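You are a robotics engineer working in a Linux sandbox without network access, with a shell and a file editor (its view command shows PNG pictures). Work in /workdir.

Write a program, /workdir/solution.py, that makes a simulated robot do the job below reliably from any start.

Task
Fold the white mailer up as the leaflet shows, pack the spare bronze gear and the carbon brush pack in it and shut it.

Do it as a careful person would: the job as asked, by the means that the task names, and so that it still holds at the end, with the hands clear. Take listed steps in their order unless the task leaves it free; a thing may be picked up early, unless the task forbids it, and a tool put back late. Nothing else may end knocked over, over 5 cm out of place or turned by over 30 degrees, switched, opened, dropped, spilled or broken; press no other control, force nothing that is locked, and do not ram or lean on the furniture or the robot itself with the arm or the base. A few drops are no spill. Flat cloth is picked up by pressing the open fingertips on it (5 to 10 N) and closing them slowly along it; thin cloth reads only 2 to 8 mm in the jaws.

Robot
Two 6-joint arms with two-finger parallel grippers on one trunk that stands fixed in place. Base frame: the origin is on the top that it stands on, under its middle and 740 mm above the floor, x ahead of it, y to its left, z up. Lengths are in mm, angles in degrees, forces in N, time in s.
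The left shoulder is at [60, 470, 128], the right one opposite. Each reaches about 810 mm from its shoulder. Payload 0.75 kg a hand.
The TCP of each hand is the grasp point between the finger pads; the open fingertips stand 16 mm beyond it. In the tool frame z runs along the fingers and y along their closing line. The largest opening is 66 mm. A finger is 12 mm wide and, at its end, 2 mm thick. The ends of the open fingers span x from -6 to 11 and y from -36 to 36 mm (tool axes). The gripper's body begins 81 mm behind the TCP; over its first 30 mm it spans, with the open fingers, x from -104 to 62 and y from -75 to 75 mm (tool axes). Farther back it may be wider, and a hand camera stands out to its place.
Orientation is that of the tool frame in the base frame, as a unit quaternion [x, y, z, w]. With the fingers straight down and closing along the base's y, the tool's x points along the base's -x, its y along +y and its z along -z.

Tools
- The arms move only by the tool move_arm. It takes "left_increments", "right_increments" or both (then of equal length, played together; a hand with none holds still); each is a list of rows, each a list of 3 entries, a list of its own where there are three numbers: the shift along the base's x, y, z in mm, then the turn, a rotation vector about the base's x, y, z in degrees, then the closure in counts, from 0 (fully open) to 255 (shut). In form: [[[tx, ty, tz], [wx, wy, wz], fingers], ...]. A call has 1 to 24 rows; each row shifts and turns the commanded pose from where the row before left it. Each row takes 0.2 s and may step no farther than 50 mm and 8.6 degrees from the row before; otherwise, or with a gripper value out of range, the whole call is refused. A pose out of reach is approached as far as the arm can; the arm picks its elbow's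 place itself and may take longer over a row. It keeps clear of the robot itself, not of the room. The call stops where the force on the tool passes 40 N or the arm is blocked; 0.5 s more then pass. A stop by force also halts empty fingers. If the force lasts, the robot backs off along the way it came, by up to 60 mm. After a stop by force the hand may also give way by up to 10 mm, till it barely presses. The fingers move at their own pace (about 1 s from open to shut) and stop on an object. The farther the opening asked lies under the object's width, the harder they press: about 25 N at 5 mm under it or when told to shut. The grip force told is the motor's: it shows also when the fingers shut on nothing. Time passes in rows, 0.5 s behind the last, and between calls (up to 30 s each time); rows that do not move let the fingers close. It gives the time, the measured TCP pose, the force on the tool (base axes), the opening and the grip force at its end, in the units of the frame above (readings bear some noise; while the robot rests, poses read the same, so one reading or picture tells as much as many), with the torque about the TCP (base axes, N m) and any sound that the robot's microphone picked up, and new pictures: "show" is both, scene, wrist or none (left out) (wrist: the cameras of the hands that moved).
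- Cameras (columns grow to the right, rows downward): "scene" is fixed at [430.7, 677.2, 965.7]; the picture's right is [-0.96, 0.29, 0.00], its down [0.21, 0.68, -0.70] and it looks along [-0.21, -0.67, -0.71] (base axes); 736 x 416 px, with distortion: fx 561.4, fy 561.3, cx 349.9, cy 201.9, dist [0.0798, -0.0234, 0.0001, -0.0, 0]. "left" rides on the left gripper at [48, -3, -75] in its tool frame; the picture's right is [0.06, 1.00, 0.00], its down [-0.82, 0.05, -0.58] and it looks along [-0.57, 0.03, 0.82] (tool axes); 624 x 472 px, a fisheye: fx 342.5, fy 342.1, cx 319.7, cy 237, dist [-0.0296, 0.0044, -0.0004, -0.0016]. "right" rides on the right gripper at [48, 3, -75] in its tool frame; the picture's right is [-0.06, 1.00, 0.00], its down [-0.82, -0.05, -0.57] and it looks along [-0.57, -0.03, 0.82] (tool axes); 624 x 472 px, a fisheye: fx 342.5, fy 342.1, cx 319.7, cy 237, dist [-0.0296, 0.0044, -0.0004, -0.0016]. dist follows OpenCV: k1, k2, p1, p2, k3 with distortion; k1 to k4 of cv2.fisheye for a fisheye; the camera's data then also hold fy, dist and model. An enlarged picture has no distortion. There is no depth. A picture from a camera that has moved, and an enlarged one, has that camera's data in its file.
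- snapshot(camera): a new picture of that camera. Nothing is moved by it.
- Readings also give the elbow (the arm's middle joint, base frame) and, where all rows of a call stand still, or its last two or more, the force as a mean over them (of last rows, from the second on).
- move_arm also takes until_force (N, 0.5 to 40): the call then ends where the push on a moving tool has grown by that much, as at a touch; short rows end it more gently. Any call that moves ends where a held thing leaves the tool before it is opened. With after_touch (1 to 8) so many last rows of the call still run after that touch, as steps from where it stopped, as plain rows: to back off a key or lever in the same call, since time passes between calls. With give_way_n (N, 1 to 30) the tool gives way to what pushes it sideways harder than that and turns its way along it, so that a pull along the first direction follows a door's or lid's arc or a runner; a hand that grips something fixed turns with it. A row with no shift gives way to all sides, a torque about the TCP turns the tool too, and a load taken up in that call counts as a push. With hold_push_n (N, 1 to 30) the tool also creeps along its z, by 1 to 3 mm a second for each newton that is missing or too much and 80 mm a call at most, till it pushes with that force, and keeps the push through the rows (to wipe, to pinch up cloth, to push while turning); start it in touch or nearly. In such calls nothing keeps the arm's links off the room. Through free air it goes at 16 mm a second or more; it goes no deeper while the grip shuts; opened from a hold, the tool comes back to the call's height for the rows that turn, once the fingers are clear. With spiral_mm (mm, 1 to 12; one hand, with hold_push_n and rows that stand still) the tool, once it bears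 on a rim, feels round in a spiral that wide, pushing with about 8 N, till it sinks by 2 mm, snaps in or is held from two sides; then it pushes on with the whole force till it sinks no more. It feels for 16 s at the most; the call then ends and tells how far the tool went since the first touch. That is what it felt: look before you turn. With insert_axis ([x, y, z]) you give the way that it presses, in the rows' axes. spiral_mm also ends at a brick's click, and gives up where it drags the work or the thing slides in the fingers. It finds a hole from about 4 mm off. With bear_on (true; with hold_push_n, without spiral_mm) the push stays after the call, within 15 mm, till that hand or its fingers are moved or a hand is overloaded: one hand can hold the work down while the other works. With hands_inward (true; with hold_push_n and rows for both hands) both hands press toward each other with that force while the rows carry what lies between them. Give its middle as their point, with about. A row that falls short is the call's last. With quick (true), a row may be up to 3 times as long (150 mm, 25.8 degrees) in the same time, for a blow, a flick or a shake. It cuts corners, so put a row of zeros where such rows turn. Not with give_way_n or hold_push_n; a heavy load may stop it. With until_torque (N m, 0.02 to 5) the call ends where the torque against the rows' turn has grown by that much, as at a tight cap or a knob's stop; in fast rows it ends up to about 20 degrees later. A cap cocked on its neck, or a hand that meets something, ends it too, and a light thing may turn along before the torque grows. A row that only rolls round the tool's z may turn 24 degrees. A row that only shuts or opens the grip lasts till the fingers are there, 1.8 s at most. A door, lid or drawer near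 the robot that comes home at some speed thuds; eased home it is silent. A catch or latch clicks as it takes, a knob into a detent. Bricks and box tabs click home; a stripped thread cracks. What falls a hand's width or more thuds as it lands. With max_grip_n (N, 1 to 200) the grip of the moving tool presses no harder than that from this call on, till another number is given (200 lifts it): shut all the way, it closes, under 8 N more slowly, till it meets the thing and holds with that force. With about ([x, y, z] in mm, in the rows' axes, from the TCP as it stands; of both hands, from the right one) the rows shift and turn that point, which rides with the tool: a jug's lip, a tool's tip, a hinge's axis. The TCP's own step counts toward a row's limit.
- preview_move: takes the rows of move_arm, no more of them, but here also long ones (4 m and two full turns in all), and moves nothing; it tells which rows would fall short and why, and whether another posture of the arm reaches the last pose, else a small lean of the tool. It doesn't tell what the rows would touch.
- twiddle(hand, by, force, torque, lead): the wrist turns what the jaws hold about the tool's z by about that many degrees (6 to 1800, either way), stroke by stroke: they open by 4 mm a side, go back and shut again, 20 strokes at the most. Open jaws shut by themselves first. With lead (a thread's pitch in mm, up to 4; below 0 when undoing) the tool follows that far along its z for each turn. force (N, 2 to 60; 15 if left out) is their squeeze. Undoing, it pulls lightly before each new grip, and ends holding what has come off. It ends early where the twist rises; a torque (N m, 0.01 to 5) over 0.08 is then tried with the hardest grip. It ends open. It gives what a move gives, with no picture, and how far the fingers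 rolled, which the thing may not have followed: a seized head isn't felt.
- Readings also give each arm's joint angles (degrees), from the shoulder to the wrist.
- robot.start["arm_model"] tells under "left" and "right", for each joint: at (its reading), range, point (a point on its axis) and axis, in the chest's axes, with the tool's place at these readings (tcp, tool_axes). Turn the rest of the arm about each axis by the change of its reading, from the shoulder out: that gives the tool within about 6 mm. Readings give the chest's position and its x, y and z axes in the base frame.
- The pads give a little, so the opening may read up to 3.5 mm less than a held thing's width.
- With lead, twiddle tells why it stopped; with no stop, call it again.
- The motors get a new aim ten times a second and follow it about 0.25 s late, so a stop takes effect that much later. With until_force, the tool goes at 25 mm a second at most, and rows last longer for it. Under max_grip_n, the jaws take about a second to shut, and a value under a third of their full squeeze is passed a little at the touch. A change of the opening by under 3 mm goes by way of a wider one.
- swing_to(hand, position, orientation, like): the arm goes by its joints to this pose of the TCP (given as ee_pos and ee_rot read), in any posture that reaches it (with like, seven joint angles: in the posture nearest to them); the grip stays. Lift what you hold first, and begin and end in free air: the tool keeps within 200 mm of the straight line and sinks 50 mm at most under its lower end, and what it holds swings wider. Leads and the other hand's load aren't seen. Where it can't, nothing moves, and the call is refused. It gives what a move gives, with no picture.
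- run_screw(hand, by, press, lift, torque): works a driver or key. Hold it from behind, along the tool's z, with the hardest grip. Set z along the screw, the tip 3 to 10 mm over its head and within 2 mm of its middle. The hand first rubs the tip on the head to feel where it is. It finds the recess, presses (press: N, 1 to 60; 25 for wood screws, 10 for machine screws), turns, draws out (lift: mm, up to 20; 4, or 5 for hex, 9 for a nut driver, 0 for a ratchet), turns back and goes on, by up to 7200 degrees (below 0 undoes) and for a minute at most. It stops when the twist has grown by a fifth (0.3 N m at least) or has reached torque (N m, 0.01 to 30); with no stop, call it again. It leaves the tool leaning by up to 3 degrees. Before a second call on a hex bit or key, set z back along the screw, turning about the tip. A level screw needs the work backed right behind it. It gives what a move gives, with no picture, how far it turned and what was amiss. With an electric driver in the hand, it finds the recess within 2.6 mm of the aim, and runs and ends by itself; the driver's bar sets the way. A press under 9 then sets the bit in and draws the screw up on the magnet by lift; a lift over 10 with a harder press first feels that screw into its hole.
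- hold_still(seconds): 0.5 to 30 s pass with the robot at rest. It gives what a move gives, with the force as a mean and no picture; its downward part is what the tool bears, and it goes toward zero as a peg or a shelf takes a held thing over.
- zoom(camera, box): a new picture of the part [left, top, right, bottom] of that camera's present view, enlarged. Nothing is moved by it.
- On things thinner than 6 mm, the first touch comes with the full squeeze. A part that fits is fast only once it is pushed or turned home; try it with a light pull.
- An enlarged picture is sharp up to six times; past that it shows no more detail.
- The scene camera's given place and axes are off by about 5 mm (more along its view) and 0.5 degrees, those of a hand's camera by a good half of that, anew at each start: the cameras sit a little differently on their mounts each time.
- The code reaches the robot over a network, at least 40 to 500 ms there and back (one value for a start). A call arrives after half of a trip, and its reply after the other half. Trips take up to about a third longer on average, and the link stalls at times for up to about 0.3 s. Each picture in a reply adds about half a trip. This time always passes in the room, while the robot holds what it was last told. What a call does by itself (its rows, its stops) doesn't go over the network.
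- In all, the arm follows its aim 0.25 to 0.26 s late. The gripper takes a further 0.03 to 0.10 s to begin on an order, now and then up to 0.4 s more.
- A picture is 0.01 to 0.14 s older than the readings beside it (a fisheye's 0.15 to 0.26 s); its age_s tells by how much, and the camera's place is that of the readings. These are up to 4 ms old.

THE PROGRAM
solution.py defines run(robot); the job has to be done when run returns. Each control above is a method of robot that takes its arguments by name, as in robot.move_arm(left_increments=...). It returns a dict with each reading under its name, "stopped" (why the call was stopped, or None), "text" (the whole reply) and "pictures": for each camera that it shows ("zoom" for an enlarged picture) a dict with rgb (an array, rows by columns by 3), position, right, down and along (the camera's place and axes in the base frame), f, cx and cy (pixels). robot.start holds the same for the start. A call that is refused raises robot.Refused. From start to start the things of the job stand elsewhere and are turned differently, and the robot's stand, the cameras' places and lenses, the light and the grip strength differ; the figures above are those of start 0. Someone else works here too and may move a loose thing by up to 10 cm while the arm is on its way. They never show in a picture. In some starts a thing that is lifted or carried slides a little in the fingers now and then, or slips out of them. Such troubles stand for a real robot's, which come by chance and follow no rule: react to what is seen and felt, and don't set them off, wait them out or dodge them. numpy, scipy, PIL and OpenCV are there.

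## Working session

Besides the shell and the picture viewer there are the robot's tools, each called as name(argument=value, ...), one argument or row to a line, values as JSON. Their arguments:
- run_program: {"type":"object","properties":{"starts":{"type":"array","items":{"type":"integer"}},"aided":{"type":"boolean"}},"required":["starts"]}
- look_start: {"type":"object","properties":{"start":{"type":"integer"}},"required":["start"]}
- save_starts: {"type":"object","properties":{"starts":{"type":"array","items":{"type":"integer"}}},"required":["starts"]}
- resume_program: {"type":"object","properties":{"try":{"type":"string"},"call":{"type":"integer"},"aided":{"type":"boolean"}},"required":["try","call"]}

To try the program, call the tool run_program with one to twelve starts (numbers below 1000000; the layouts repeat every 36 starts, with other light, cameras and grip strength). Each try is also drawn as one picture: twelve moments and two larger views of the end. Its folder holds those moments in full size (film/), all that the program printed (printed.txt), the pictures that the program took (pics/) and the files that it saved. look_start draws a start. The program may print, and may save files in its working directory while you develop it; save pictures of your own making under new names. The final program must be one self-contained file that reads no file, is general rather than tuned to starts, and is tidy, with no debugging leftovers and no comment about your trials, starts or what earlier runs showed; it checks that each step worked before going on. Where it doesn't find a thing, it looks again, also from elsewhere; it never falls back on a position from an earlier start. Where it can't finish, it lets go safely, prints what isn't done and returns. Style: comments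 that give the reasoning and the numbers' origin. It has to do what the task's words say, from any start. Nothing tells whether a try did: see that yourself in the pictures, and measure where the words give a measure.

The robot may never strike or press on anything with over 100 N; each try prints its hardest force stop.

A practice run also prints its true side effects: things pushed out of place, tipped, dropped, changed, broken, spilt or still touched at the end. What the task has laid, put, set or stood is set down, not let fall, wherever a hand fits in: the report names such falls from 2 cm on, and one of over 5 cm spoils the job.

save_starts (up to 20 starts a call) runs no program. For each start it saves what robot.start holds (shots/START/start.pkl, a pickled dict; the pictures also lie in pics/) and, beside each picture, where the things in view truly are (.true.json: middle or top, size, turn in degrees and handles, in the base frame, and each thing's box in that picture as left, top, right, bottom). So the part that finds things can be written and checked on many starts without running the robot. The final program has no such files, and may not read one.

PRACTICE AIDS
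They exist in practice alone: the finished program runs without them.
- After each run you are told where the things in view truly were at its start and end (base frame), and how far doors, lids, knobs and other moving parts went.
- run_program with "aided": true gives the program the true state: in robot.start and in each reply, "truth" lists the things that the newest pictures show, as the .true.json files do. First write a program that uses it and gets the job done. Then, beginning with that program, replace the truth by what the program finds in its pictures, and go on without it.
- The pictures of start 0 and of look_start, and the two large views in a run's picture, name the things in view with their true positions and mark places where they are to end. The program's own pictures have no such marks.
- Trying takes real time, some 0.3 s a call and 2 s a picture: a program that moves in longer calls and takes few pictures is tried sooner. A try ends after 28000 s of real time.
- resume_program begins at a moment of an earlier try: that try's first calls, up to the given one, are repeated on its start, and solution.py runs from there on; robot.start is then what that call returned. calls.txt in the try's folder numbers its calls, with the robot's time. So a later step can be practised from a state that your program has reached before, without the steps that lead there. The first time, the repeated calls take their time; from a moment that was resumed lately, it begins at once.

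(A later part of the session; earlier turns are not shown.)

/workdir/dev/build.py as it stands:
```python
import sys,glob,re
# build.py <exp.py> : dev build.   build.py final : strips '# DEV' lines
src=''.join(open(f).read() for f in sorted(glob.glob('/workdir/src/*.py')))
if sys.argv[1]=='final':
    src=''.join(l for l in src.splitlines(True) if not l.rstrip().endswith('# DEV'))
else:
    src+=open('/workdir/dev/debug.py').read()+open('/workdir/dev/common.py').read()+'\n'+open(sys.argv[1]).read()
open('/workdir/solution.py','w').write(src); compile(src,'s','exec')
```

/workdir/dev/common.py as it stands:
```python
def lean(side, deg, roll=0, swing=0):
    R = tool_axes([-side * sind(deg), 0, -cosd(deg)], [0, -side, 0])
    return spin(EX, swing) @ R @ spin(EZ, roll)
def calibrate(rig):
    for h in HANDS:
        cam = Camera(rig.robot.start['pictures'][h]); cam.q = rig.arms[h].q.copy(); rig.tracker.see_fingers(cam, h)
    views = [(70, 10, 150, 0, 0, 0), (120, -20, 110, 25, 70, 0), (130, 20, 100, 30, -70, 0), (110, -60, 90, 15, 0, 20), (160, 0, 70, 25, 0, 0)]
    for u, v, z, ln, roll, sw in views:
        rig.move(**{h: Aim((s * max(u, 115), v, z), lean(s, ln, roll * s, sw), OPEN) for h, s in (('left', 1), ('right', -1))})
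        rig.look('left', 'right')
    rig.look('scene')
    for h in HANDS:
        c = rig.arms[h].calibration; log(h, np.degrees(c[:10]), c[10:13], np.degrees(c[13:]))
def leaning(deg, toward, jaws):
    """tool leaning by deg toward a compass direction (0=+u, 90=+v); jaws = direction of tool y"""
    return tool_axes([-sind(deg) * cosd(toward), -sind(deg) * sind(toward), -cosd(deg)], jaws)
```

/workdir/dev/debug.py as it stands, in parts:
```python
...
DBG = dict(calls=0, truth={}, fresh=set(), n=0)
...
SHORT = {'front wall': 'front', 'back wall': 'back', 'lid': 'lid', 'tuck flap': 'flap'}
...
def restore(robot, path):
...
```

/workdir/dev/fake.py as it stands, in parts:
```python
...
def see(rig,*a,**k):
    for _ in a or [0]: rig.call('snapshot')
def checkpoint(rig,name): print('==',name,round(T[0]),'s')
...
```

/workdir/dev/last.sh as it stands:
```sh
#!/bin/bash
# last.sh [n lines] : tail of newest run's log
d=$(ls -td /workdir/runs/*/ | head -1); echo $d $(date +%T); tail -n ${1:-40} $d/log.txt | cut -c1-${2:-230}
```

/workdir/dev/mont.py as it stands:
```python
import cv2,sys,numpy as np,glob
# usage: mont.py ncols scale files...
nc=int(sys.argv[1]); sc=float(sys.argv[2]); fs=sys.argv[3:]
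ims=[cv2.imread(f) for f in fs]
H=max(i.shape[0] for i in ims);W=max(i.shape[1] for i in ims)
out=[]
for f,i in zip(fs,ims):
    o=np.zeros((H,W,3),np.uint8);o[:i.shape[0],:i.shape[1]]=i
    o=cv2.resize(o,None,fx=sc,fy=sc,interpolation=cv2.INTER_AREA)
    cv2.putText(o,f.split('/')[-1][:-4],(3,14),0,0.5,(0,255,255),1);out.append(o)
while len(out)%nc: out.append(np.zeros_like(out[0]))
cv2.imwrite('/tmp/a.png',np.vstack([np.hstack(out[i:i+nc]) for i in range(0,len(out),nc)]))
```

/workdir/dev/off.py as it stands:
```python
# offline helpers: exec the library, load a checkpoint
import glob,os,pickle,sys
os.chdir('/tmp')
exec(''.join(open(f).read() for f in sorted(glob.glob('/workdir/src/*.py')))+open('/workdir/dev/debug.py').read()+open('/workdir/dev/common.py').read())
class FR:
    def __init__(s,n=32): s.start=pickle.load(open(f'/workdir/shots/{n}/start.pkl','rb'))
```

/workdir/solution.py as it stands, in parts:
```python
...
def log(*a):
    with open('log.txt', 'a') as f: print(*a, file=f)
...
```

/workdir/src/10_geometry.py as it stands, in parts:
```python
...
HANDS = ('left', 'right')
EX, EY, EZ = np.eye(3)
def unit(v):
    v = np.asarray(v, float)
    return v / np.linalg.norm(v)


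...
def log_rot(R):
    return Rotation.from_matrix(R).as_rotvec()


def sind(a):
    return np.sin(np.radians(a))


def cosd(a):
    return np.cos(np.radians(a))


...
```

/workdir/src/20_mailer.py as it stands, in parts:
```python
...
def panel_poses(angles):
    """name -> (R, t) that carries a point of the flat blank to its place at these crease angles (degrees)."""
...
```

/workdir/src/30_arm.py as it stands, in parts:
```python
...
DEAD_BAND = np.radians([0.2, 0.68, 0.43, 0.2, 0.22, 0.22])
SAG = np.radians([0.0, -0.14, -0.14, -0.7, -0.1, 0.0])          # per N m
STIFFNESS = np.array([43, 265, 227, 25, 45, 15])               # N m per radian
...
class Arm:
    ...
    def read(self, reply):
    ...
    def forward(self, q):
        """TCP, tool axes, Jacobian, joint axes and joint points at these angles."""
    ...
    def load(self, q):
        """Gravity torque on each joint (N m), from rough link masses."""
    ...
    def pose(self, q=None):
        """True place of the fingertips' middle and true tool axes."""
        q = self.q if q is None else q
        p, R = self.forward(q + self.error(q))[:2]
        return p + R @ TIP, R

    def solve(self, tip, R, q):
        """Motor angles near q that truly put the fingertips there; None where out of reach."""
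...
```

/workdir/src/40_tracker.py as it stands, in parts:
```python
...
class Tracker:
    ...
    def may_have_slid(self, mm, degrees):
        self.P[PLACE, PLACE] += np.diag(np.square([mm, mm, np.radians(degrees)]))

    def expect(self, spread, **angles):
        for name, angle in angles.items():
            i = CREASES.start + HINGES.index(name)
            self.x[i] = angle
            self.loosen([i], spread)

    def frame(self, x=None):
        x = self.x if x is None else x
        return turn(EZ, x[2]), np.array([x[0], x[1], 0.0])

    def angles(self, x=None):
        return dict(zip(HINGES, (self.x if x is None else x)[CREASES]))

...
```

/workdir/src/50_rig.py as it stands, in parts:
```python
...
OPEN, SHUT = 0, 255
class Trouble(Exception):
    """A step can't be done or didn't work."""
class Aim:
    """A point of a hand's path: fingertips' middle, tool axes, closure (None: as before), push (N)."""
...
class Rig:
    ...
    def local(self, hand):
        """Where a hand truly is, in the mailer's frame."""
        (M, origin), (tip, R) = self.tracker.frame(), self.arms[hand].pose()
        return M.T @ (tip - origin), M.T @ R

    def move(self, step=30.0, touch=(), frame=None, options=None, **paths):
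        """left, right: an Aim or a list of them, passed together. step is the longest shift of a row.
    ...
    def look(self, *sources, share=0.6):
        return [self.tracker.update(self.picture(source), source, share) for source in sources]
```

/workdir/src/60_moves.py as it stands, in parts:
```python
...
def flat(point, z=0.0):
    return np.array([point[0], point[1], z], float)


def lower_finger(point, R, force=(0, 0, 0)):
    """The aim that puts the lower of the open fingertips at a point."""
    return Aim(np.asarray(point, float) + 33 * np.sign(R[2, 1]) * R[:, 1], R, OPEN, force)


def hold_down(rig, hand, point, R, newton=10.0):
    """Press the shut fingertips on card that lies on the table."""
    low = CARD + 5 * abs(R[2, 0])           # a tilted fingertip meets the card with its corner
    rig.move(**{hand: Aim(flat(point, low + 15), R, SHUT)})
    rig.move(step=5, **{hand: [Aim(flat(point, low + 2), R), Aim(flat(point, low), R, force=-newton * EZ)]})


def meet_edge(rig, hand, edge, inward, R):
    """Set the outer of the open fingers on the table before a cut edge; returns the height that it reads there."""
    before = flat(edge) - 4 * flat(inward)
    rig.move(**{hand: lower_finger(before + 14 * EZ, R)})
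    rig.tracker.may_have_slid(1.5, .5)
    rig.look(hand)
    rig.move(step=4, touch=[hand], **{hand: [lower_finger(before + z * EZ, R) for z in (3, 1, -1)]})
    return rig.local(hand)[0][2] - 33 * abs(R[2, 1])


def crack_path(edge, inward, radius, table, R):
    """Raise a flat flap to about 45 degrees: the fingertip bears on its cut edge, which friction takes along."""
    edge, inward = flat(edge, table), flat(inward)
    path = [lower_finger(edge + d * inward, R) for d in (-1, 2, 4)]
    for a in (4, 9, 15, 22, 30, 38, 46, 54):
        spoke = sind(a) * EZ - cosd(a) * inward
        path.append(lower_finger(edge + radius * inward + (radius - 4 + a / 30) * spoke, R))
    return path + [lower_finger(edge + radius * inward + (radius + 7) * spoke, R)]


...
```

```bash
cd /workdir; dev/last.sh 85
```

```text
/workdir/runs/022_start32/ 10:34:00
#47 57s/63 L[57.5  0.1 26.4] e[-0.5  0.1  1.4] F[-1  0 -8] R[-95.1 151.1  86.8] e[ 0.8 -0.9  1.3] F[11  1 -2] | M(248,42,2) y88 t0 fe+=1 be+=1 w+=1 w-=47
#48 match right 262/270 ok (249.9,41.1) y87.4 sd[1.2 1.3] w-=47~1 | M(248,42,2) y88 t0 fe+=1 be+=1 w+=1 w-=47
#49 58s/67 L[44.4 26.3 19.7] e[-0.6  1.3 -0.8] F[ 0 -1  5] | M(248,42,2) y88 t0 fe+=1 be+=1 w+=1 w-=47
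#50 60s/69 L[47.2 24.   5.1] e[ 2.2 -1.  -0.4] F[-3  0 16] | M(248,42,2) y88 t0 fe+=1 be+=1 w+=1 w-=47
#51 62s/73 R[-75.6 152.6  33.2] e[-0.5  0.6  1. ] F[-10  -1   1] | M(248,42,2) y88 t0 fe+=1 be+=1 w+=1 w-=47
#52 64s/77 R[-44.6 152.5  50. ] e[-0.3  0.5 -1. ] F[-12  -1   0] | M(248,42,2) y88 t0 fe+=1 be+=1 w+=1 w-=88
#53 65s/79 R[-67.5 152.2  39.4] e[1.  0.2 0.5] F[12  0 -4] | M(248,42,2) y88 t0 fe+=1 be+=1 w+=1 w-=48
#54 67s/83 R[-45.1 151.4  49.8] e[-0.9 -0.6 -1.2] F[-11   0   1] | M(248,42,2) y88 t0 fe+=1 be+=1 w+=1 w-=87
#56 76s/100 R[-68.2 152.3  38.9] e[0.3 0.3 0.1] F[12  0 -4] | M(247,43,2) y88 t0 fe+=1 be+=1 w+=1 w-=48
#57 78s/103 R[-33.4 151.4  48.2] e[-0.9 -0.6 -1.3] F[-13   0   0] | M(247,43,2) y88 t0 fe+=1 be+=1 w+=1 w-=107
#58 79s/106 R[-67.1 152.1  40. ] e[1.4 0.1 1.1] F[12  0 -2] | M(247,43,2) y88 t0 fe+=1 be+=1 w+=1 w-=52
#59 82s/110 R[-21.9 152.7  44.5] e[0.1 0.7 0.3] F[-12   0   2] | M(247,43,2) y88 t0 fe+=1 be+=1 w+=1 w-=127
#60 83s/113 R[-68.2 153.2  38.9] e[0.3 1.2 0.1] F[12  0 -4] | M(247,43,2) y88 t0 fe+=1 be+=1 w+=1 w-=63
#61 85s/117 R[-12.2 151.7  33.3] e[ 0.3 -0.3  0.3] F[-11   0   2] | M(247,43,2) y88 t0 fe+=1 be+=1 w+=1 w-=153
#62 88s/120 R[-67.8 152.7  39.5] e[0.7 0.7 0.6] F[10  0 -4] | M(247,43,2) y88 t0 fe+=1 be+=1 w+=1 w-=78
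#63 93s/128 | M(247,43,2) y88 t0 fe+=1 be+=1 w+=1 w-=77
#64 96s/132 R[-70.5 151.2  30.8] e[ 1.1 -0.8  0.8] F[ 1 -1  5] | M(247,43,2) y88 t0 fe+=1 be+=1 w+=1 w-=77
#65 97s/133 L[45.8 22.4 25.2] e[ 0.8 -2.6  0.2] F[ 0  0 -8] | M(247,44,2) y88 t0 fe+=1 be+=1 w+=1 w-=77
#66 98s/134 L[57.9 -0.2 20.3] e[-0.1 -0.2 -0.2] F[7 7 2] | M(247,44,2) y88 t0 fe+=1 be+=1 w-=77
#67 100s/136 L[58.7  1.2  5.1] e[ 0.7  1.2 -0.4] F[-1 -3 17] | M(247,44,2) y88 t0 fe+=1 be+=1 w+=1 w-=77
== checkpoint a call 67
#68 101s/140 R[-70.2 150.5  29.4] e[ 1.4 -1.5 -0.6] F[-1 -2  2] w1.9 | M(247,44,2) y88 t0 fe+=1 be+=1 w+=1 w-=88
#69 102s/141 R[-70.  145.5  41.9] e[ 1.6 -1.5 -2.2] F[  5  -2 -10] w1.9 | M(247,44,2) y88 t0 back=7 fe+=1 be+=1 lid=1 w+=1 w-=89
   asked 8 0
#70 103s/143 R[-70.5 145.2  50.5] e[ 1.1  5.  -6.7] F[ -9   4 -12] w1.9 | M(247,44,4) y88 t2 back=10 fe+=2 o+=2 be+=1 lid=-2 w+=1 w-=86 flap=-8
   asked 16 0
#71 105s/146 R[-71.7 146.3  63.6] e[ -0.1  22.3 -14. ] F[-12  11 -19] w2.2 | M(250,44,13) y90 t8 back=11 fe+=8 o+=8 be+=7 lid=-12 w-=81 flap=-6
   asked 30 0
#73 see zoom | M(250,44,13) y90 t8 back=11 fe+=8 o+=8 be+=7 lid=-12 w-=81 flap=-6
#74 106s/151 R[-72.4 144.5  71.2] e[ -0.8  34.  -20.5] F[-15  18 -25] w1.9 | M(252,44,17) y91 t11 back=13 fe+=10 o+=11 be+=9 lid=-17 w-=79 flap=-8
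   asked 45 -10
   ! stopped in row 2 (right hand): the force on the tool passed its limit at 40 N (the readings are from after the stop); the commanded pose is now the measured one
#75 107s/153 R[-74.9 137.3  70.1] e[0. 0. 0.] F[ 7 -4 -2] w1.9 | M(258,45,18) y93 t11 back=10 fe+=10 o+=11 be+=7 lid=-17 w-=82 flap=-1
   asked 60 -20
   ! stopped in row 7 (right hand): the force on the tool passed its limit at 40 N (the readings are from after the stop); the commanded pose is now the measured one
#76 109s/156 R[-75.5 127.1  82.8] e[0. 0. 0.] F[ 3 -3 -1] w1.9 | M(267,47,24) y94 t13 front=4 back=9 fe+=12 o+=12 be+=1 lid=-24 w+=1 w-=82 flap=-8
   asked 75 -30
#77 111s/160 R[-67.   76.5 123.8] e[ 4.6 20.4 11.5] F[-17  12  -1] w2.2 | M(302,49,37) y97 t23 front=2 back=12 fe+=21 o+=23 be+=10 lid=-6 w+=1 w-=66 flap=-12
   asked 90 -40
#78 112s/163 R[-67.8  53.2 123.6] e[ 3.8 15.8 12.6] F[-17  13   0] w1.9 | M(319,49,34) y98 t22 front=1 back=13 fe+=5 o+=22 be+=10 w+=1 w-=66 flap=-12
   asked 104 -49
#79 see zoom | M(319,49,34) y98 t22 front=1 back=13 fe+=5 o+=22 be+=10 w+=1 w-=66 flap=-12
#80 115s/167 R[-67.3  56.  123.6] e[ 4.3 18.6 12.6] F[-1  1 -1] | M(313,39,3) y96 t2 back=3 fe+=5 o+=6 be+=1 lid=-5 w+=1 w-=75 flap=-11
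#81 see zoom | M(313,39,3) y96 t2 back=3 fe+=5 o+=6 be+=1 lid=-5 w+=1 w-=75 flap=-11
== checkpoint b call 81
```

```bash
cd /workdir
python3 - <<'E'
s=open('src/60_moves.py').read()
a=s.index("def lower_finger"); b=s.index("def hold_down")
s=s[:a]+'''def finger_offset(R, opening=66.0):
    """From the fingertips' middle to the lowest point of the lower fingertip's pad."""
    return -opening / 2 * np.sign(R[2, 1]) * R[:, 1] - 5.5 * np.clip(R[2, 0] / .15, -1, 1) * R[:, 0]


def lower_finger(point, R, force=(0, 0, 0)):
    """The aim that puts the lower of the open fingertips at a point."""
    return Aim(np.asarray(point, float) - finger_offset(R), R, OPEN, force)


'''+s[b:]
s=s.replace("return rig.local(hand)[0][2] - 33 * abs(R[2, 1])","return (rig.local(hand)[0] + finger_offset(R))[2]")
s=s[:s.index("def crack_path")]+'''def crack(rig, hand, edge, inward, radius, R):
    """Bend a flat flap up by about 30 degrees: the fingertip bears on its cut edge, which friction takes along."""
    table = meet_edge(rig, hand, edge, inward, R)
    edge, inward = flat(edge, table), flat(inward)
    def at(a, reach):
        return lower_finger(edge + radius * inward + reach * (sind(a) * EZ - cosd(a) * inward), R)
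    path = [at(0, radius - d) for d in (-1, 2, 4)] + [at(a, radius - 3.5) for a in (5, 11, 18, 26, 34, 42)]
    rig.move(step=8, touch=[hand], **{hand: path})
    rig.move(step=12, **{hand: at(40, radius + 9)})
    return table


def under_path(edge, inward, radius, table, R, angles):
    """Get the fingertip under a flap whose edge stands a few mm off the table, and sweep it on."""
    crease = flat(edge, table) + radius * flat(inward)
    def at(a, reach):
        return lower_finger(crease + reach * (sind(a) * EZ - cosd(a) * flat(inward)), R)
    return [at(12, radius + 9), at(2, radius + 5), at(2, radius - 2), at(6, radius - 5)] + [
        at(a, radius - np.interp(a, [15, 65], [6, 15])) for a in angles]
'''
open('src/60_moves.py','w').write(s)
E
cat > dev/e10.py <<'E'
@guarded
def run(robot):
    rig = restore(robot, '/workdir/runs/012_start32/ck_cal.pkl'); tr = rig.tracker
    L = lean(1, 33, 90); F1 = lean(-1, 25, 0, 15); F2 = lean(-1, 25, 0, 28)
    rig.move(right=lower_finger((-25, -112, 30), F1), left=Aim((30, 30, 30), L, SHUT))
    hold_down(rig, 'left', (30, 30), L, 12)
    z = crack(rig, 'right', (-25, -106.2), (0, 1), 57.2, F1)
    P = under_path((-25, -106.2), (0, 1), 57.2, z, F2, (15, 28, 42, 58, 75, 95))
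    rig.move(right=P[:2], step=10); rig.move(right=P[2:7], step=8, touch=HANDS); rig.move(right=P[7:], step=12, touch=HANDS)
    rig.move(left=Aim((30, 30, 25), L)); hold_down(rig, 'left', (68, 35), L, 12)
    def at(a, r): return lower_finger((-35, -49 - r * cosd(a), 1.5 + r * sind(a)), F2)
    rig.move(right=[at(115, 42), at(133, 42)], step=15, touch=HANDS)
    rig.move(right=[at(a, 42) for a in (110, 85, 60, 45)] + [at(45, 75)], step=25)
    tr.expect(6, front=66); tr.may_have_slid(2, 1); rig.look('right')
    checkpoint(rig, 'a')
E
python3 dev/build.py dev/e10.py; python3 dev/fake.py 32
```

```text
== a 31 s
time 31
```

```bash
cd /workdir; ls -t runs | head -3; tail -n 16 solution.py
```

```text
022_start32
021_start32
020_start32

@guarded
def run(robot):
    rig = restore(robot, '/workdir/runs/012_start32/ck_cal.pkl'); tr = rig.tracker
    L = lean(1, 33, 90); F1 = lean(-1, 25, 0, 15); F2 = lean(-1, 25, 0, 28)
    rig.move(right=lower_finger((-25, -112, 30), F1), left=Aim((30, 30, 30), L, SHUT))
    hold_down(rig, 'left', (30, 30), L, 12)
    z = crack(rig, 'right', (-25, -106.2), (0, 1), 57.2, F1)
    P = under_path((-25, -106.2), (0, 1), 57.2, z, F2, (15, 28, 42, 58, 75, 95))
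    rig.move(right=P[:2], step=10); rig.move(right=P[2:7], step=8, touch=HANDS); rig.move(right=P[7:], step=12, touch=HANDS)
    rig.move(left=Aim((30, 30, 25), L)); hold_down(rig, 'left', (68, 35), L, 12)
    def at(a, r): return lower_finger((-35, -49 - r * cosd(a), 1.5 + r * sind(a)), F2)
    rig.move(right=[at(115, 42), at(133, 42)], step=15, touch=HANDS)
    rig.move(right=[at(a, 42) for a in (110, 85, 60, 45)] + [at(45, 75)], step=25)
    tr.expect(6, front=66); tr.may_have_slid(2, 1); rig.look('right')
    checkpoint(rig, 'a')
```

resume_program(
  try="012_start32",
  call=16,
  aided=true,
)

```text
start 32: the program ran to its end; ended at 46 s after 17 calls; force stops 0; side effects: spares box is still touched; picture: runs/023_start32/film.png
truly, at the start (base frame, mm): white mailer middle [247.0, 25.0, 2.0], turned 93.0 degrees; spare bronze gear middle [277.0, -340.0, 8.0], turned -72.0 degrees; white mailer inside top [243.0, 25.0, 3.0], turned 93.0 degrees; carbon brush pack middle [60.0, -215.0, 9.0], turned 138.0 degrees; white mailer front wall middle [325.0, 29.0, 2.0], turned to 0.0 degrees (shut 90.0, open 0.0); white mailer left front ear middle [329.0, -72.0, 2.0], turned to -0.0 degrees (shut 90.0, open 0.0); white mailer left outer wall middle [253.0, -87.0, 2.0], turned to -0.0 degrees (shut 90.0, open 0.0); white mailer left wall top middle [254.0, -119.0, 2.0], turned to -0.0 degrees (shut 90.0, open 0.0); white mailer back wall middle [169.0, 22.0, 2.0], turned to -0.0 degrees (shut 90.0, open 0.0); white mailer left back ear middle [176.0, -79.0, 2.0], turned to 0.0 degrees (shut 90.0, open 0.0); white mailer left inner wall middle [256.0, -151.0, 2.0], turned to -0.0 degrees (shut 90.0, open 0.0); white mailer right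 front ear middle [319.0, 130.0, 2.0], turned to -0.0 degrees (shut 90.0, open 0.0); white mailer right outer wall middle [242.0, 138.0, 2.0], turned to -0.0 degrees (shut 90.0, open 0.0); white mailer right back ear middle [166.0, 123.0, 2.0], turned to 0.0 degrees (shut 90.0, open 0.0); white mailer right wall top middle [240.0, 170.0, 2.0], turned to -0.0 degrees (shut 90.0, open 0.0); white mailer lid middle [93.0, 18.0, 2.0], turned to -0.0 degrees (shut 90.0, open 0.0)
truly, at the end (base frame, mm): white mailer middle [203.0, 34.0, 2.0], turned 82.0 degrees; spare bronze gear middle [277.0, -340.0, 8.0], turned -72.0 degrees; white mailer inside top [199.0, 34.0, 3.0], turned 82.0 degrees; carbon brush pack middle [60.0, -215.0, 9.0], turned 138.0 degrees; white mailer right outer wall middle [218.0, 145.0, 2.0], turned to 0.7 degrees (shut 90.0, open 0.0); white mailer right wall top middle [222.0, 177.0, 2.0], turned to 0.3 degrees (shut 90.0, open 0.0); white mailer right back ear middle [141.0, 145.0, 2.0], turned to 1.4 degrees (shut 90.0, open 0.0); white mailer right front ear middle [290.0, 124.0, 14.0], turned to 0.0 degrees (shut 90.0, open 0.0); white mailer front wall middle [277.0, 24.0, 14.0], turned to 26.4 degrees (shut 90.0, open 0.0); white mailer back wall middle [125.0, 45.0, 2.0], turned to 0.0 degrees (shut 90.0, open 0.0); white mailer right inner wall middle [227.0, 209.0, 3.0], turned to 0.1 degrees (shut 90.0, open 0.0); white mailer left front ear middle [262.0, -76.0, 14.0], turned to -0.0 degrees (shut 90.0, open 0.0); white mailer right lid wing middle [62.0, 147.0, 2.0], turned to 1.4 degrees (shut 90.0, open 0.0); white mailer lid middle [50.0, 55.0, 2.0], turned to 0.4 degrees (shut 90.0, open 0.0); white mailer left outer wall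 middle [188.0, -78.0, 2.0], turned to 0.1 degrees (shut 90.0, open 0.0); white mailer left back ear middle [113.0, -56.0, 2.0], turned to 0.0 degrees (shut 90.0, open 0.0)
truly, parts that move: white mailer front wall turns from 90 (shut) to 0 (open) degrees: 0 at the start, 0 to 58.4 on the way, 26.4 at the end; white mailer left front ear turns from 90 (shut) to 0 (open) degrees: -0 at the start, -0 to -0 on the way, -0 at the end; white mailer left outer wall turns from 90 (shut) to 0 (open) degrees: -0 at the start, -0 to 0.4 on the way, 0.1 at the end; white mailer left wall top turns from 90 (shut) to 0 (open) degrees: -0 at the start, -0.1 to -0 on the way, -0.1 at the end; white mailer back wall turns from 90 (shut) to 0 (open) degrees: -0 at the start, -0 to 2.5 on the way, 0 at the end; white mailer left back ear turns from 90 (shut) to 0 (open) degrees: 0 at the start, 0 to 0 on the way, 0 at the end; white mailer left inner wall turns from 90 (shut) to 0 (open) degrees: -0 at the start, -0 to -0 on the way, -0 at the end; white mailer right front ear turns from 90 (shut) to 0 (open) degrees: -0 at the start, -0 to -0 on the way, 0 at the end
```

```bash
cd /workdir; dev/last.sh 45
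```

```text
/workdir/runs/023_start32/ 11:55:12
#17 24s/5 R[-20.7 -79.9  41.5] e[-0.7  0.8  0.7] F[-11  12   0] L[30.  31.1 29.1] e[-0.   1.1 -0.9] F[8 3 2] | M(247,25,2) y93 t0
#18 24s/6 L[30.1 30.5 17.4] e[ 0.1  0.5 -0.6] F[-1 -1  5] | M(247,25,2) y93 t0
#19 26s/8 L[32.  31.   1.9] e[ 2.   1.  -1.1] F[ 0  0 18] | M(247,25,2) y93 t0
#20 27s/11 R[-20.4 -80.1  24.4] e[-0.4 -1.2 -0.4] F[ 1 -2  4] | M(247,25,2) y93 t0
#21 match right 130/155 ok (251.0,27.2) y92.2 sd[1.4 1.4]  | M(247,25,2) y93 t0
#22 29s/16 R[-19.1 -78.    9.8] e[1. 1. 0.] F[ 0 -2  5] | M(247,25,2) y93 t0
#23 32s/21 R[-26.7 -67.1  37.6] e[-6.7 -9.5 -8.2] F[ 14 -16  -9] | M(245,24,2) y91 t1 front=24 back=1
#24 32s/23 R[-20.5 -67.9  52.5] e[-0.5  0.5  0.1] F[-11   9   0] | M(245,24,2) y91 t0 front=6
#25 34s/26 R[-18.  -82.3  18.9] e[2.  0.8 0.2] F[ 1 -2  4] | M(245,24,2) y91 t0 front=6
#26 36s/30 R[-26.4 -66.3  39.9] e[ -6.4 -10.9  -7.7] F[ 15 -19  -7] | M(243,23,2) y90 t0 front=24
#27 38s/34 R[-27.3 -34.8  54.7] e[ -7.3 -17.5  -3.9] F[ 10 -16  -2] | M(239,21,2) y87 t0 front=58
#28 40s/38 L[29.5 29.7 25.8] e[-0.5 -0.3  0.8] F[-1  0 -8] | M(205,33,12) y84 t6 front=29 back=2 lid=2
#29 41s/40 L[66.4 35.5 17.9] e[-1.6  0.5 -0.1] F[-10  -5  -4] | M(204,33,12) y84 t6 front=29 back=2 lid=2
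#30 43s/43 L[69.4 33.5  2.1] e[ 1.4 -1.5 -0.9] F[-2  0 16] | M(203,34,2) y82 t0 front=26 be+=1 w+=1
#31 44s/45 R[-30.5   8.4  45.9] e[-0.5  0.7 -3.9] F[ 12 -11  -4] | M(203,34,2) y82 t0 front=26 be+=1 w+=1
#32 46s/49 R[-30.2 -74.1  72.1] e[-0.1 -0.1  0. ] F[-12  13  -1] | M(203,34,2) y82 t0 front=26 be+=1 w+=1
#33 match right 2/126 BAD (251.0,27.4) y92.1 sd[2.4 2.4] front=66~6 | M(203,34,2) y82 t0 front=26 be+=1 w+=1
== checkpoint a call 33
```

```bash
cd /workdir
python3 - <<'E'
s=open('src/60_moves.py').read()
s=s[:s.index("def meet_edge")]+'''class Flap:
    """A flap that lies on the table, and the fingertip's places about its crease."""

    def __init__(self, edge, inward, radius):
        self.inward, self.radius = flat(inward), radius
        self.crease = flat(edge) + radius * self.inward

    def point(self, angle, past):
        """A point at this angle about the crease, so many mm past the flap's edge."""
        return self.crease + (self.radius - past) * (sind(angle) * EZ - cosd(angle) * self.inward)

    def path(self, R, *places):
        return [lower_finger(self.point(angle, past), R) for angle, past in places]


def lag(rig, hand):
    """How far a hand stays behind its goal, in the mailer's frame."""
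    return rig.tracker.frame()[0].T @ (rig.goal[hand].tip - rig.arms[hand].pose()[0])


def get_under(rig, hand, flap, steep, shallow):
    """Get the outer of the open fingers under a flat flap; it ends there, with the flap at about 40 degrees.

    The fingertip, set on the table, bears on the cut edge, and friction takes the edge up with it. The crease
    keeps some of that bend, so the next pass finds a gap, and the edge slides up the finger's pad.
    """
    rig.move(**{hand: lower_finger(flap.point(0, -4) + 14 * EZ, steep)})
    rig.tracker.may_have_slid(1.5, .5)
    rig.look(hand)
    rig.move(step=4, touch=[hand], **{hand: [lower_finger(flap.point(0, -4) + z * EZ, steep) for z in (3, 1, -1)]})
    flap.crease[2] = np.clip((rig.local(hand)[0] + finger_offset(steep))[2], -1, 2.5)
    rig.move(step=8, touch=[hand], **{hand: flap.path(steep, (0, -1), (0, 2), *[(a, 4) for a in range(0, 50, 7)])})
    for _ in range(3):
        rig.move(step=14, **{hand: flap.path(steep, (45, -10)) + flap.path(shallow, (14, -10), (3, -7))})
        rig.move(step=7, touch=[hand], **{hand: flap.path(shallow, (3, 0), (3, 6), (12, 7), (22, 7), (32, 8))})
        if lag(rig, hand) @ unit(flap.inward + .5 * EZ) < 5:
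            return
        rig.move(step=8, touch=[hand], **{hand: flap.path(shallow, (42, 6), (52, 5))})   # on the cut edge again
    raise Trouble('a finger does not get under the card')
'''
open('src/60_moves.py','w').write(s)
E
cat > dev/e10.py <<'E'
def now(n): return DBG['truth'].get('white mailer ' + n, {'now': None})['now']
@guarded
def run(robot):
    rig = restore(robot, '/workdir/runs/012_start32/ck_cal.pkl'); tr = rig.tracker
    L = lean(1, 33, 90); F1 = lean(-1, 12, 0, 15); F2 = lean(-1, 12, 0, 33)
    rig.move(right=lower_finger((-50, -112, 30), F1), left=Aim((-5, 30, 30), L, SHUT))
    hold_down(rig, 'left', (-5, 30), L, 14)
    f = Flap((-50, -106.2), (0, 1), 57.2)
    get_under(rig, 'right', f, F1, F2)
    rig.move(right=f.path(F2, (45, 11), (60, 14)), step=12, touch=HANDS)
    rig.move(left=Aim((-5, 30, 22), L)); hold_down(rig, 'left', (66, 35), L, 12)
    rig.move(right=f.path(F2, *[(a, 15) for a in (75, 95, 115, 133)]), step=15, touch=HANDS)
    rig.move(right=f.path(F2, *[(a, 15) for a in (110, 85, 60, 45)], (45, -20)), step=25)
    tr.expect(6, front=66); tr.may_have_slid(2, 1); rig.look('right')
    checkpoint(rig, 'a')
    if (now('front wall') or 60) < 50: return
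    E = lean(-1, 40, 0, 30); w = tr.angles()['front']
    def ear(e, d, h, off=0):
        R, t = panel_poses({'front': w, 'front ear-': e})['front ear-']
        return Aim(R @ np.array([-80 - d, -49 - h, -off]) + t, E, SHUT)
    rig.move(right=[Aim((-110, -125, 60), E, SHUT), ear(0, 33, 26, 12)], step=25)
    rig.move(right=[ear(e, 33, 26, 2) for e in (0, 30, 60)], step=12, touch=HANDS)
    rig.move(right=[ear(e, 33, 26, 2) for e in (90, 115)], step=12, touch=HANDS); see(rig, 'zoom')
    rig.move(right=[ear(80, 40, 26, 2), ear(40, 62, 35, 2)], step=25)
    tr.expect(8, **{'front ear-': 55})
    S1, S2 = lean(-1, 15, 90), lean(-1, 33, 90)
    rig.move(left=Aim((66, 35, 22), L), right=lower_finger((-207, 25, 40), S1)); hold_down(rig, 'left', (62, 15), L, 14)
    checkpoint(rig, 'b')
    f = Flap((-202.7, 25), (1, 0), 54.6)
    get_under(rig, 'right', f, S1, S2)
    def side(o, H, rho, R=S2):
        P, t = panel_poses({'outer-': o, 'top-': H / 2, 'inner-': H / 2})['inner-']
        return lower_finger(P @ np.array([-148.1 - rho, 5, 0]) + t, R)
    for p in (((10, 40, 38), (25, 45, 33)), ((45, 45, 25), (65, 45, 18)), ((85, 45, 12), (103, 45, 12))):
        rig.move(right=[side(*a) for a in p], step=12, touch=HANDS)
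    see(rig, 'zoom')
    rig.move(right=[side(70, 30, 12), side(35, 20, 12), side(30, 15, 75)], step=25); see(rig, 'zoom', 'right')
    checkpoint(rig, 'c')
E
python3 dev/build.py dev/e10.py; python3 dev/fake.py 32
```

```text
== a 30 s
== b 45 s
#45  r jointstep -20
== c 66 s
time 66
```

resume_program(
  try="012_start32",
  call=16,
  aided=true,
)

```text
start 32: the program ran to its end; ended at 51 s after 19 calls; force stops 0; side effects: spares box is still touched; picture: runs/024_start32/film.png
truly, at the start (base frame, mm): white mailer middle [247.0, 25.0, 2.0], turned 93.0 degrees; spare bronze gear middle [277.0, -340.0, 8.0], turned -72.0 degrees; white mailer inside top [243.0, 25.0, 3.0], turned 93.0 degrees; carbon brush pack middle [60.0, -215.0, 9.0], turned 138.0 degrees; white mailer front wall middle [325.0, 29.0, 2.0], turned to 0.0 degrees (shut 90.0, open 0.0); white mailer left front ear middle [329.0, -72.0, 2.0], turned to -0.0 degrees (shut 90.0, open 0.0); white mailer left outer wall middle [253.0, -87.0, 2.0], turned to -0.0 degrees (shut 90.0, open 0.0); white mailer left wall top middle [254.0, -119.0, 2.0], turned to -0.0 degrees (shut 90.0, open 0.0); white mailer back wall middle [169.0, 22.0, 2.0], turned to -0.0 degrees (shut 90.0, open 0.0); white mailer left back ear middle [176.0, -79.0, 2.0], turned to 0.0 degrees (shut 90.0, open 0.0); white mailer left inner wall middle [256.0, -151.0, 2.0], turned to -0.0 degrees (shut 90.0, open 0.0); white mailer right front ear middle [319.0, 130.0, 2.0], turned to -0.0 degrees (shut 90.0, open 0.0); white mailer right outer wall middle [242.0, 138.0, 2.0], turned to -0.0 degrees (shut 90.0, open 0.0); white mailer right back ear middle [166.0, 123.0, 2.0], turned to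 0.0 degrees (shut 90.0, open 0.0); white mailer right wall top middle [240.0, 170.0, 2.0], turned to -0.0 degrees (shut 90.0, open 0.0); white mailer lid middle [93.0, 18.0, 2.0], turned to -0.0 degrees (shut 90.0, open 0.0)
truly, at the end (base frame, mm): white mailer middle [214.0, 30.0, 2.0], turned 82.0 degrees; spare bronze gear middle [277.0, -340.0, 8.0], turned -72.0 degrees; white mailer inside top [210.0, 31.0, 3.0], turned 82.0 degrees; carbon brush pack middle [60.0, -215.0, 9.0], turned 138.0 degrees; white mailer right outer wall middle [229.0, 142.0, 2.0], turned to 0.8 degrees (shut 90.0, open 0.0); white mailer right back ear middle [152.0, 141.0, 2.0], turned to 1.4 degrees (shut 90.0, open 0.0); white mailer right wall top middle [234.0, 174.0, 2.0], turned to 0.4 degrees (shut 90.0, open 0.0); white mailer back wall middle [136.0, 41.0, 2.0], turned to 0.0 degrees (shut 90.0, open 0.0); white mailer front wall middle [289.0, 20.0, 11.0], turned to 19.7 degrees (shut 90.0, open 0.0); white mailer right front ear middle [302.0, 120.0, 11.0], turned to -0.0 degrees (shut 90.0, open 0.0); white mailer right inner wall middle [238.0, 205.0, 3.0], turned to 0.2 degrees (shut 90.0, open 0.0); white mailer left front ear middle [274.0, -80.0, 11.0], turned to 0.0 degrees (shut 90.0, open 0.0); white mailer right lid wing middle [73.0, 144.0, 2.0], turned to 1.4 degrees (shut 90.0, open 0.0); white mailer lid middle [61.0, 52.0, 2.0], turned to 0.1 degrees (shut 90.0, open 0.0); white mailer left outer wall middle [198.0, -81.0, 2.0], turned to 0.0 degrees (shut 90.0, open 0.0); white mailer left back ear middle [124.0, -59.0, 2.0], turned to 0.1 degrees (shut 90.0, open 0.0)
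truly, parts that move: white mailer front wall turns from 90 (shut) to 0 (open) degrees: 0 at the start, 0 to 44.7 on the way, 19.7 at the end; white mailer left front ear turns from 90 (shut) to 0 (open) degrees: -0 at the start, -0 to -0 on the way, 0 at the end; white mailer left outer wall turns from 90 (shut) to 0 (open) degrees: -0 at the start, -0 to 0.1 on the way, 0 at the end; white mailer left wall top turns from 90 (shut) to 0 (open) degrees: -0 at the start, -0 to -0 on the way, -0 at the end; white mailer back wall turns from 90 (shut) to 0 (open) degrees: -0 at the start, -0 to 2.8 on the way, 0 at the end; white mailer left back ear turns from 90 (shut) to 0 (open) degrees: 0 at the start, 0 to 0.1 on the way, 0.1 at the end; white mailer left inner wall turns from 90 (shut) to 0 (open) degrees: -0 at the start, -0 to -0 on the way, -0 at the end; white mailer right front ear turns from 90 (shut) to 0 (open) degrees: -0 at the start, -0 to -0 on the way, -0 at the end
```

```bash
cd /workdir; dev/last.sh 60 | tail -n +6
```

```text
#21 match right 152/158 ok (251.4,27.7) y92.5 sd[1.3 1.3]  | M(247,25,2) y93 t0
#22 29s/17 R[-44.  -78.9   9.6] e[ 0.7 -0.3  1. ] F[1 0 4] | M(247,25,2) y93 t0
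#23 32s/23 R[-51.  -62.   44.9] e[-6.3 -9.7 -4.9] F[ 15 -16  -4] | M(246,25,2) y92 t0 front=35
#24 34s/27 R[-46.1 -88.7  22. ] e[-1.5 -2.6 -0.3] F[-6  6  4] | M(246,25,2) y92 t0 front=12
#25 36s/31 R[-46.  -66.6  39.1] e[-1.4 -2.9 -5.8] F[ 19 -21  -5] | M(246,25,2) y92 t0 front=26
#26 37s/33 R[-46.1 -58.6  51.7] e[-1.5 -4.5 -8.4] F[ 19 -21  -6] | M(246,25,2) y92 t0 front=41
#27 39s/38 R[-45.4 -86.3  21.9] e[-0.8 -0.3 -0.3] F[ 1 -2  4] | M(246,25,2) y92 t0 front=16
#28 42s/42 R[-45.  -65.3  38.3] e[-0.4 -1.6 -6.7] F[ 18 -20  -5] | M(246,25,2) y92 t0 front=27
#29 43s/44 R[-49.  -52.8  50.3] e[-4.4 -9.3 -6. ] F[ 17 -20  -4] | M(246,25,2) y92 t0 front=45
#30 44s/48 L[-5.5 30.2 20.8] e[-0.5  0.2 -1.2] F[-2 -1 -7] | M(226,32,12) y90 t6 front=22 back=3 lid=2
#31 46s/50 L[64.7 34.7 19. ] e[-1.3 -0.3  1. ] F[-10  -5  -4] | M(226,32,12) y90 t6 front=22 back=3 lid=2
#32 48s/53 L[66.9 35.1  2. ] e[ 0.9  0.1 -1. ] F[-4 -1 14] | M(225,32,2) y90 t0 front=36 o+=1 be+=1 w+=1
#33 49s/57 R[-50.7  -7.6  44.4] e[ -6.1 -14.5  -5.4] F[ 13 -16  -4] | M(213,30,2) y82 t0 front=44 be+=1 w+=1
#34 51s/61 R[-43.1 -76.   75.5] e[1.5 0.5 2.1] F[-16  15  -2] | M(214,30,2) y82 t0 front=20 be+=1 w+=1
#35 match right 19/140 BAD (250.4,30.3) y92.7 sd[2.4 2.4] front=66~6 | M(214,30,2) y82 t0 front=20 be+=1 w+=1
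== checkpoint a call 35
```

```bash
cd /workdir; cat > /tmp/t.py <<'E'
exec(open('/workdir/dev/off.py').read())
rig=restore(FR(),'/workdir/runs/024_start32/ck_a.pkl'); a=rig.arms['right']; M,o=rig.tracker.frame()
recs=[]
f=open('/workdir/runs/024_start32/rec.pkl','rb')
while True:
    try: recs.append(pickle.load(f))
    except EOFError: break
for r in recs:
    if 'right' in r:
        q,cmd,F,side,n=r['right']; qc=q.copy()
        for i in range(30):
            p,R,J=a.forward(qc)[:3]; qc=qc+np.linalg.solve(J,np.r_[cmd[0]-p,log_rot(cmd[1]@R.T)])
        d=qc-q-SAG*a.load(q)-DEAD_BAND*side
        tip,R=a.pose(q); c=tip+finger_offset(R); p,R,J=a.forward(q)[:3]
        Jc=J[:3]+np.cross(J[3:].T,c-p).T; A=(Jc.T@M)*1e-3/STIFFNESS[:,None]
        Ff=np.linalg.lstsq(A,d,rcond=None)[0]
        print(n,np.degrees(q).astype(int),np.round(np.degrees(d),2).tolist(),side.astype(int),'F',Ff,'res',np.round(np.degrees(d-A@Ff),1).tolist())
E
python3 /tmp/t.py; python3 dev/mont.py 2 1 runs/024_start32/film/0[4567]*.png; ls runs/024_start32/film
```

```text
17 [ 52  40  64  17  77 -44] [-0.04, 0.21, -0.33, 0.1, 0.3, 0.02] [ 1  1 -1 -1  1  1] F [-0.6  0.5  0.6] res [-0.1, 0.3, -0.3, 0.1, 0.1, -0.1]
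20 [ 52  41  65  18  75 -44] [-0.0, -0.03, 0.03, -0.12, -0.0, -0.04] [ 1  1  1  1 -1 -1] F [-0.  -0.1 -0.2] res [0.0, -0.1, 0.0, -0.1, 0.0, -0.0]
22 [ 52  42  65  18  74 -45] [-0.01, -0.16, 0.48, 0.03, -0.4, -0.02] [ 0  1  1  1 -1 -1] F [ 0.8 -0.6 -1.2] res [-0.0, -0.3, 0.5, 0.1, -0.1, 0.1]
23 [ 53  36  69  17  75 -42] [1.09, -0.43, -0.08, 0.5, 0.29, 0.53] [ 1 -1  1 -1  1  1] F [-0.7  2.1  2.6] res [0.2, -0.2, -0.0, -0.2, -0.2, 0.4]
24 [ 46  55  43  29  97 -43] [0.06, -0.04, 0.13, 0.18, -0.05, -0.1] [ 0  1  1  0 -1 -1] F [ 0.3 -0.1  0.3] res [-0.0, -0.0, 0.2, 0.0, 0.0, -0.1]
25 [ 48  50  50  30  95 -43] [0.41, -0.91, 0.45, -0.19, -0.08, 0.25] [ 1 -1  1  1  0  1] F [-0.3  0.5  0.3] res [0.2, -0.9, 0.4, -0.3, -0.2, 0.2]
26 [ 48  48  52  30  94 -42] [0.56, -1.22, 0.51, -0.2, 0.1, 0.36] [ 1 -1  1  1 -1  1] F [-0.9  1.   1. ] res [0.3, -1.1, 0.5, -0.4, -0.3, 0.2]
27 [ 47  55  44  29  96 -43] [0.05, 0.16, -0.34, -0.02, 0.22, 0.17] [ 0  1  1  0 -1 -1] F [-0.6  0.5  0.3] res [0.0, 0.2, -0.4, -0.0, 0.0, 0.1]
28 [ 48  50  50  30  95 -42] [0.24, -1.12, 0.64, -0.24, -0.18, 0.06] [ 1 -1  1  1  0  1] F [-0.1  0.1  0.5] res [0.2, -1.1, 0.7, -0.3, -0.2, 0.1]
29 [ 49  46  57  30  92 -42] [1.12, -0.77, 0.24, 0.01, 0.27, 0.07] [ 1 -1  1  1 -1  1] F [-0.4  1.8  0. ] res [0.3, -0.8, 0.1, -0.4, -0.1, -0.0]
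33 [ 52  39  70  31  84 -42] [1.67, -1.02, 0.83, 0.41, -0.33, -0.58] [ 1 -1  1  1 -1 -1] F [ 1.9  1.4 -1.5] res [0.2, -1.2, 0.8, -0.4, -0.2, -0.4]
34 [ 47  51  41  30 102 -39] [-0.03, -0.21, 0.51, -0.14, -0.33, -0.27] [-1  1 -1  0  1  1] F [ 0.8 -0.6 -1. ] res [-0.0, -0.3, 0.5, -0.0, -0.0, -0.2]
00_20s.png
01_20s.png
02_20s.png
03_27s.png
04_32s.png
05_32s.png
06_37s.png
07_37s.png
08_43s.png
09_49s.png
10_49s.png
11_51s.png
```

View /tmp/a.png

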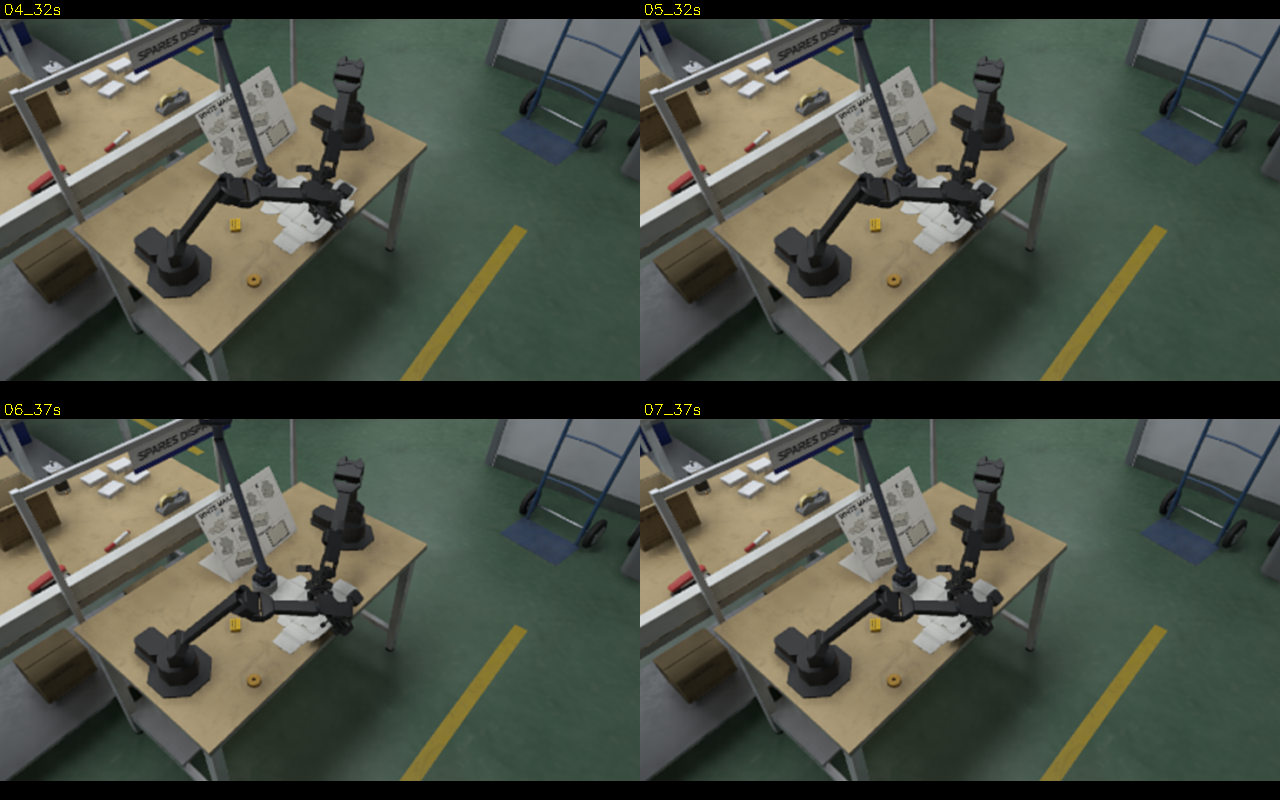

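```bash
cd /workdir
cat > /tmp/t.py <<'E'
exec(open('/workdir/dev/off.py').read())
L=pickle.load(open('/workdir/runs/007_start13/log.pkl','rb')); print(type(L),len(L)); e=L[5] if isinstance(L,list) else L; print({k:(type(v).__name__) for k,v in e.items()} if isinstance(e,dict) else [type(x) for x in e])
E
python3 /tmp/t.py; sed -n 1,68p dev/base1.py | cut -c1-220 | grep -n "pkl\|LOG\|log" ; cat runs/007_start13/solution.py | tail -32 | cut -c1-200
```

```text
<class 'tuple'> 2
[<class 'dict'>, <class 'list'>]
    return R@Rot.from_euler('z',roll,degrees=True).as_matrix()
def run(robot):
    g=Rig(robot); rng=np.random.default_rng(1); log=[]
    D=toolR([0,0,-1],[0,1,0])
    def park(h):
        s=1 if h=='left' else -1
        g.go(**{h:(g.M.T@(np.array([360,s*400,230])-g.c),g.M.T@D,0)})
    def rec(h):
        d={k:v for k,v in g.last.items() if k not in('text','pictures')}
        d['hand']=h; d['cmd']=g.cmd[h]; d['n']=len(log)
        d['pic']=g.last['pictures'].get(h) if g.last.get('pictures') else None
        log.append(d)
    park('left');park('right')
    for h in HANDS:
        s=1 if h=='left' else -1
        for i in range(26):
            ln=rng.uniform(-5,50); roll=rng.choice([0,0,90,-90,45,-45])*1.0; sw=rng.uniform(-25,25)
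            R=Rot.from_euler('x',sw,degrees=True).as_matrix()@lean(s,ln,roll)
            look=R@np.array([-0.25,0,0.97])
            tgt=np.array([s*rng.uniform(0,100),rng.uniform(-50,50),0])
            d=rng.uniform(90,170)/-look[2]
            p=tgt-look*min(d,190)
            p[1]=min(p[1],40); p[2]=max(p[2],80)
            g.go(**{h:(p,R,0)},step=40,rstep=8); rec(h)
            g.go(**{h:(p,R,0)},show='wrist'); rec(h)
        p=np.array([s*60,0,100.]); R=lean(s,25)
        g.go(**{h:(p,R,0)}); rec(h)
        for ax in range(3):
            for k in [3]*5+[-3]*10+[3]*5:
                p=p.copy(); p[ax]+=k; g.go(**{h:(p,R,0)}); rec(h)
        park(h)
    pickle.dump((robot.start,log),open('log.pkl','wb'))
```

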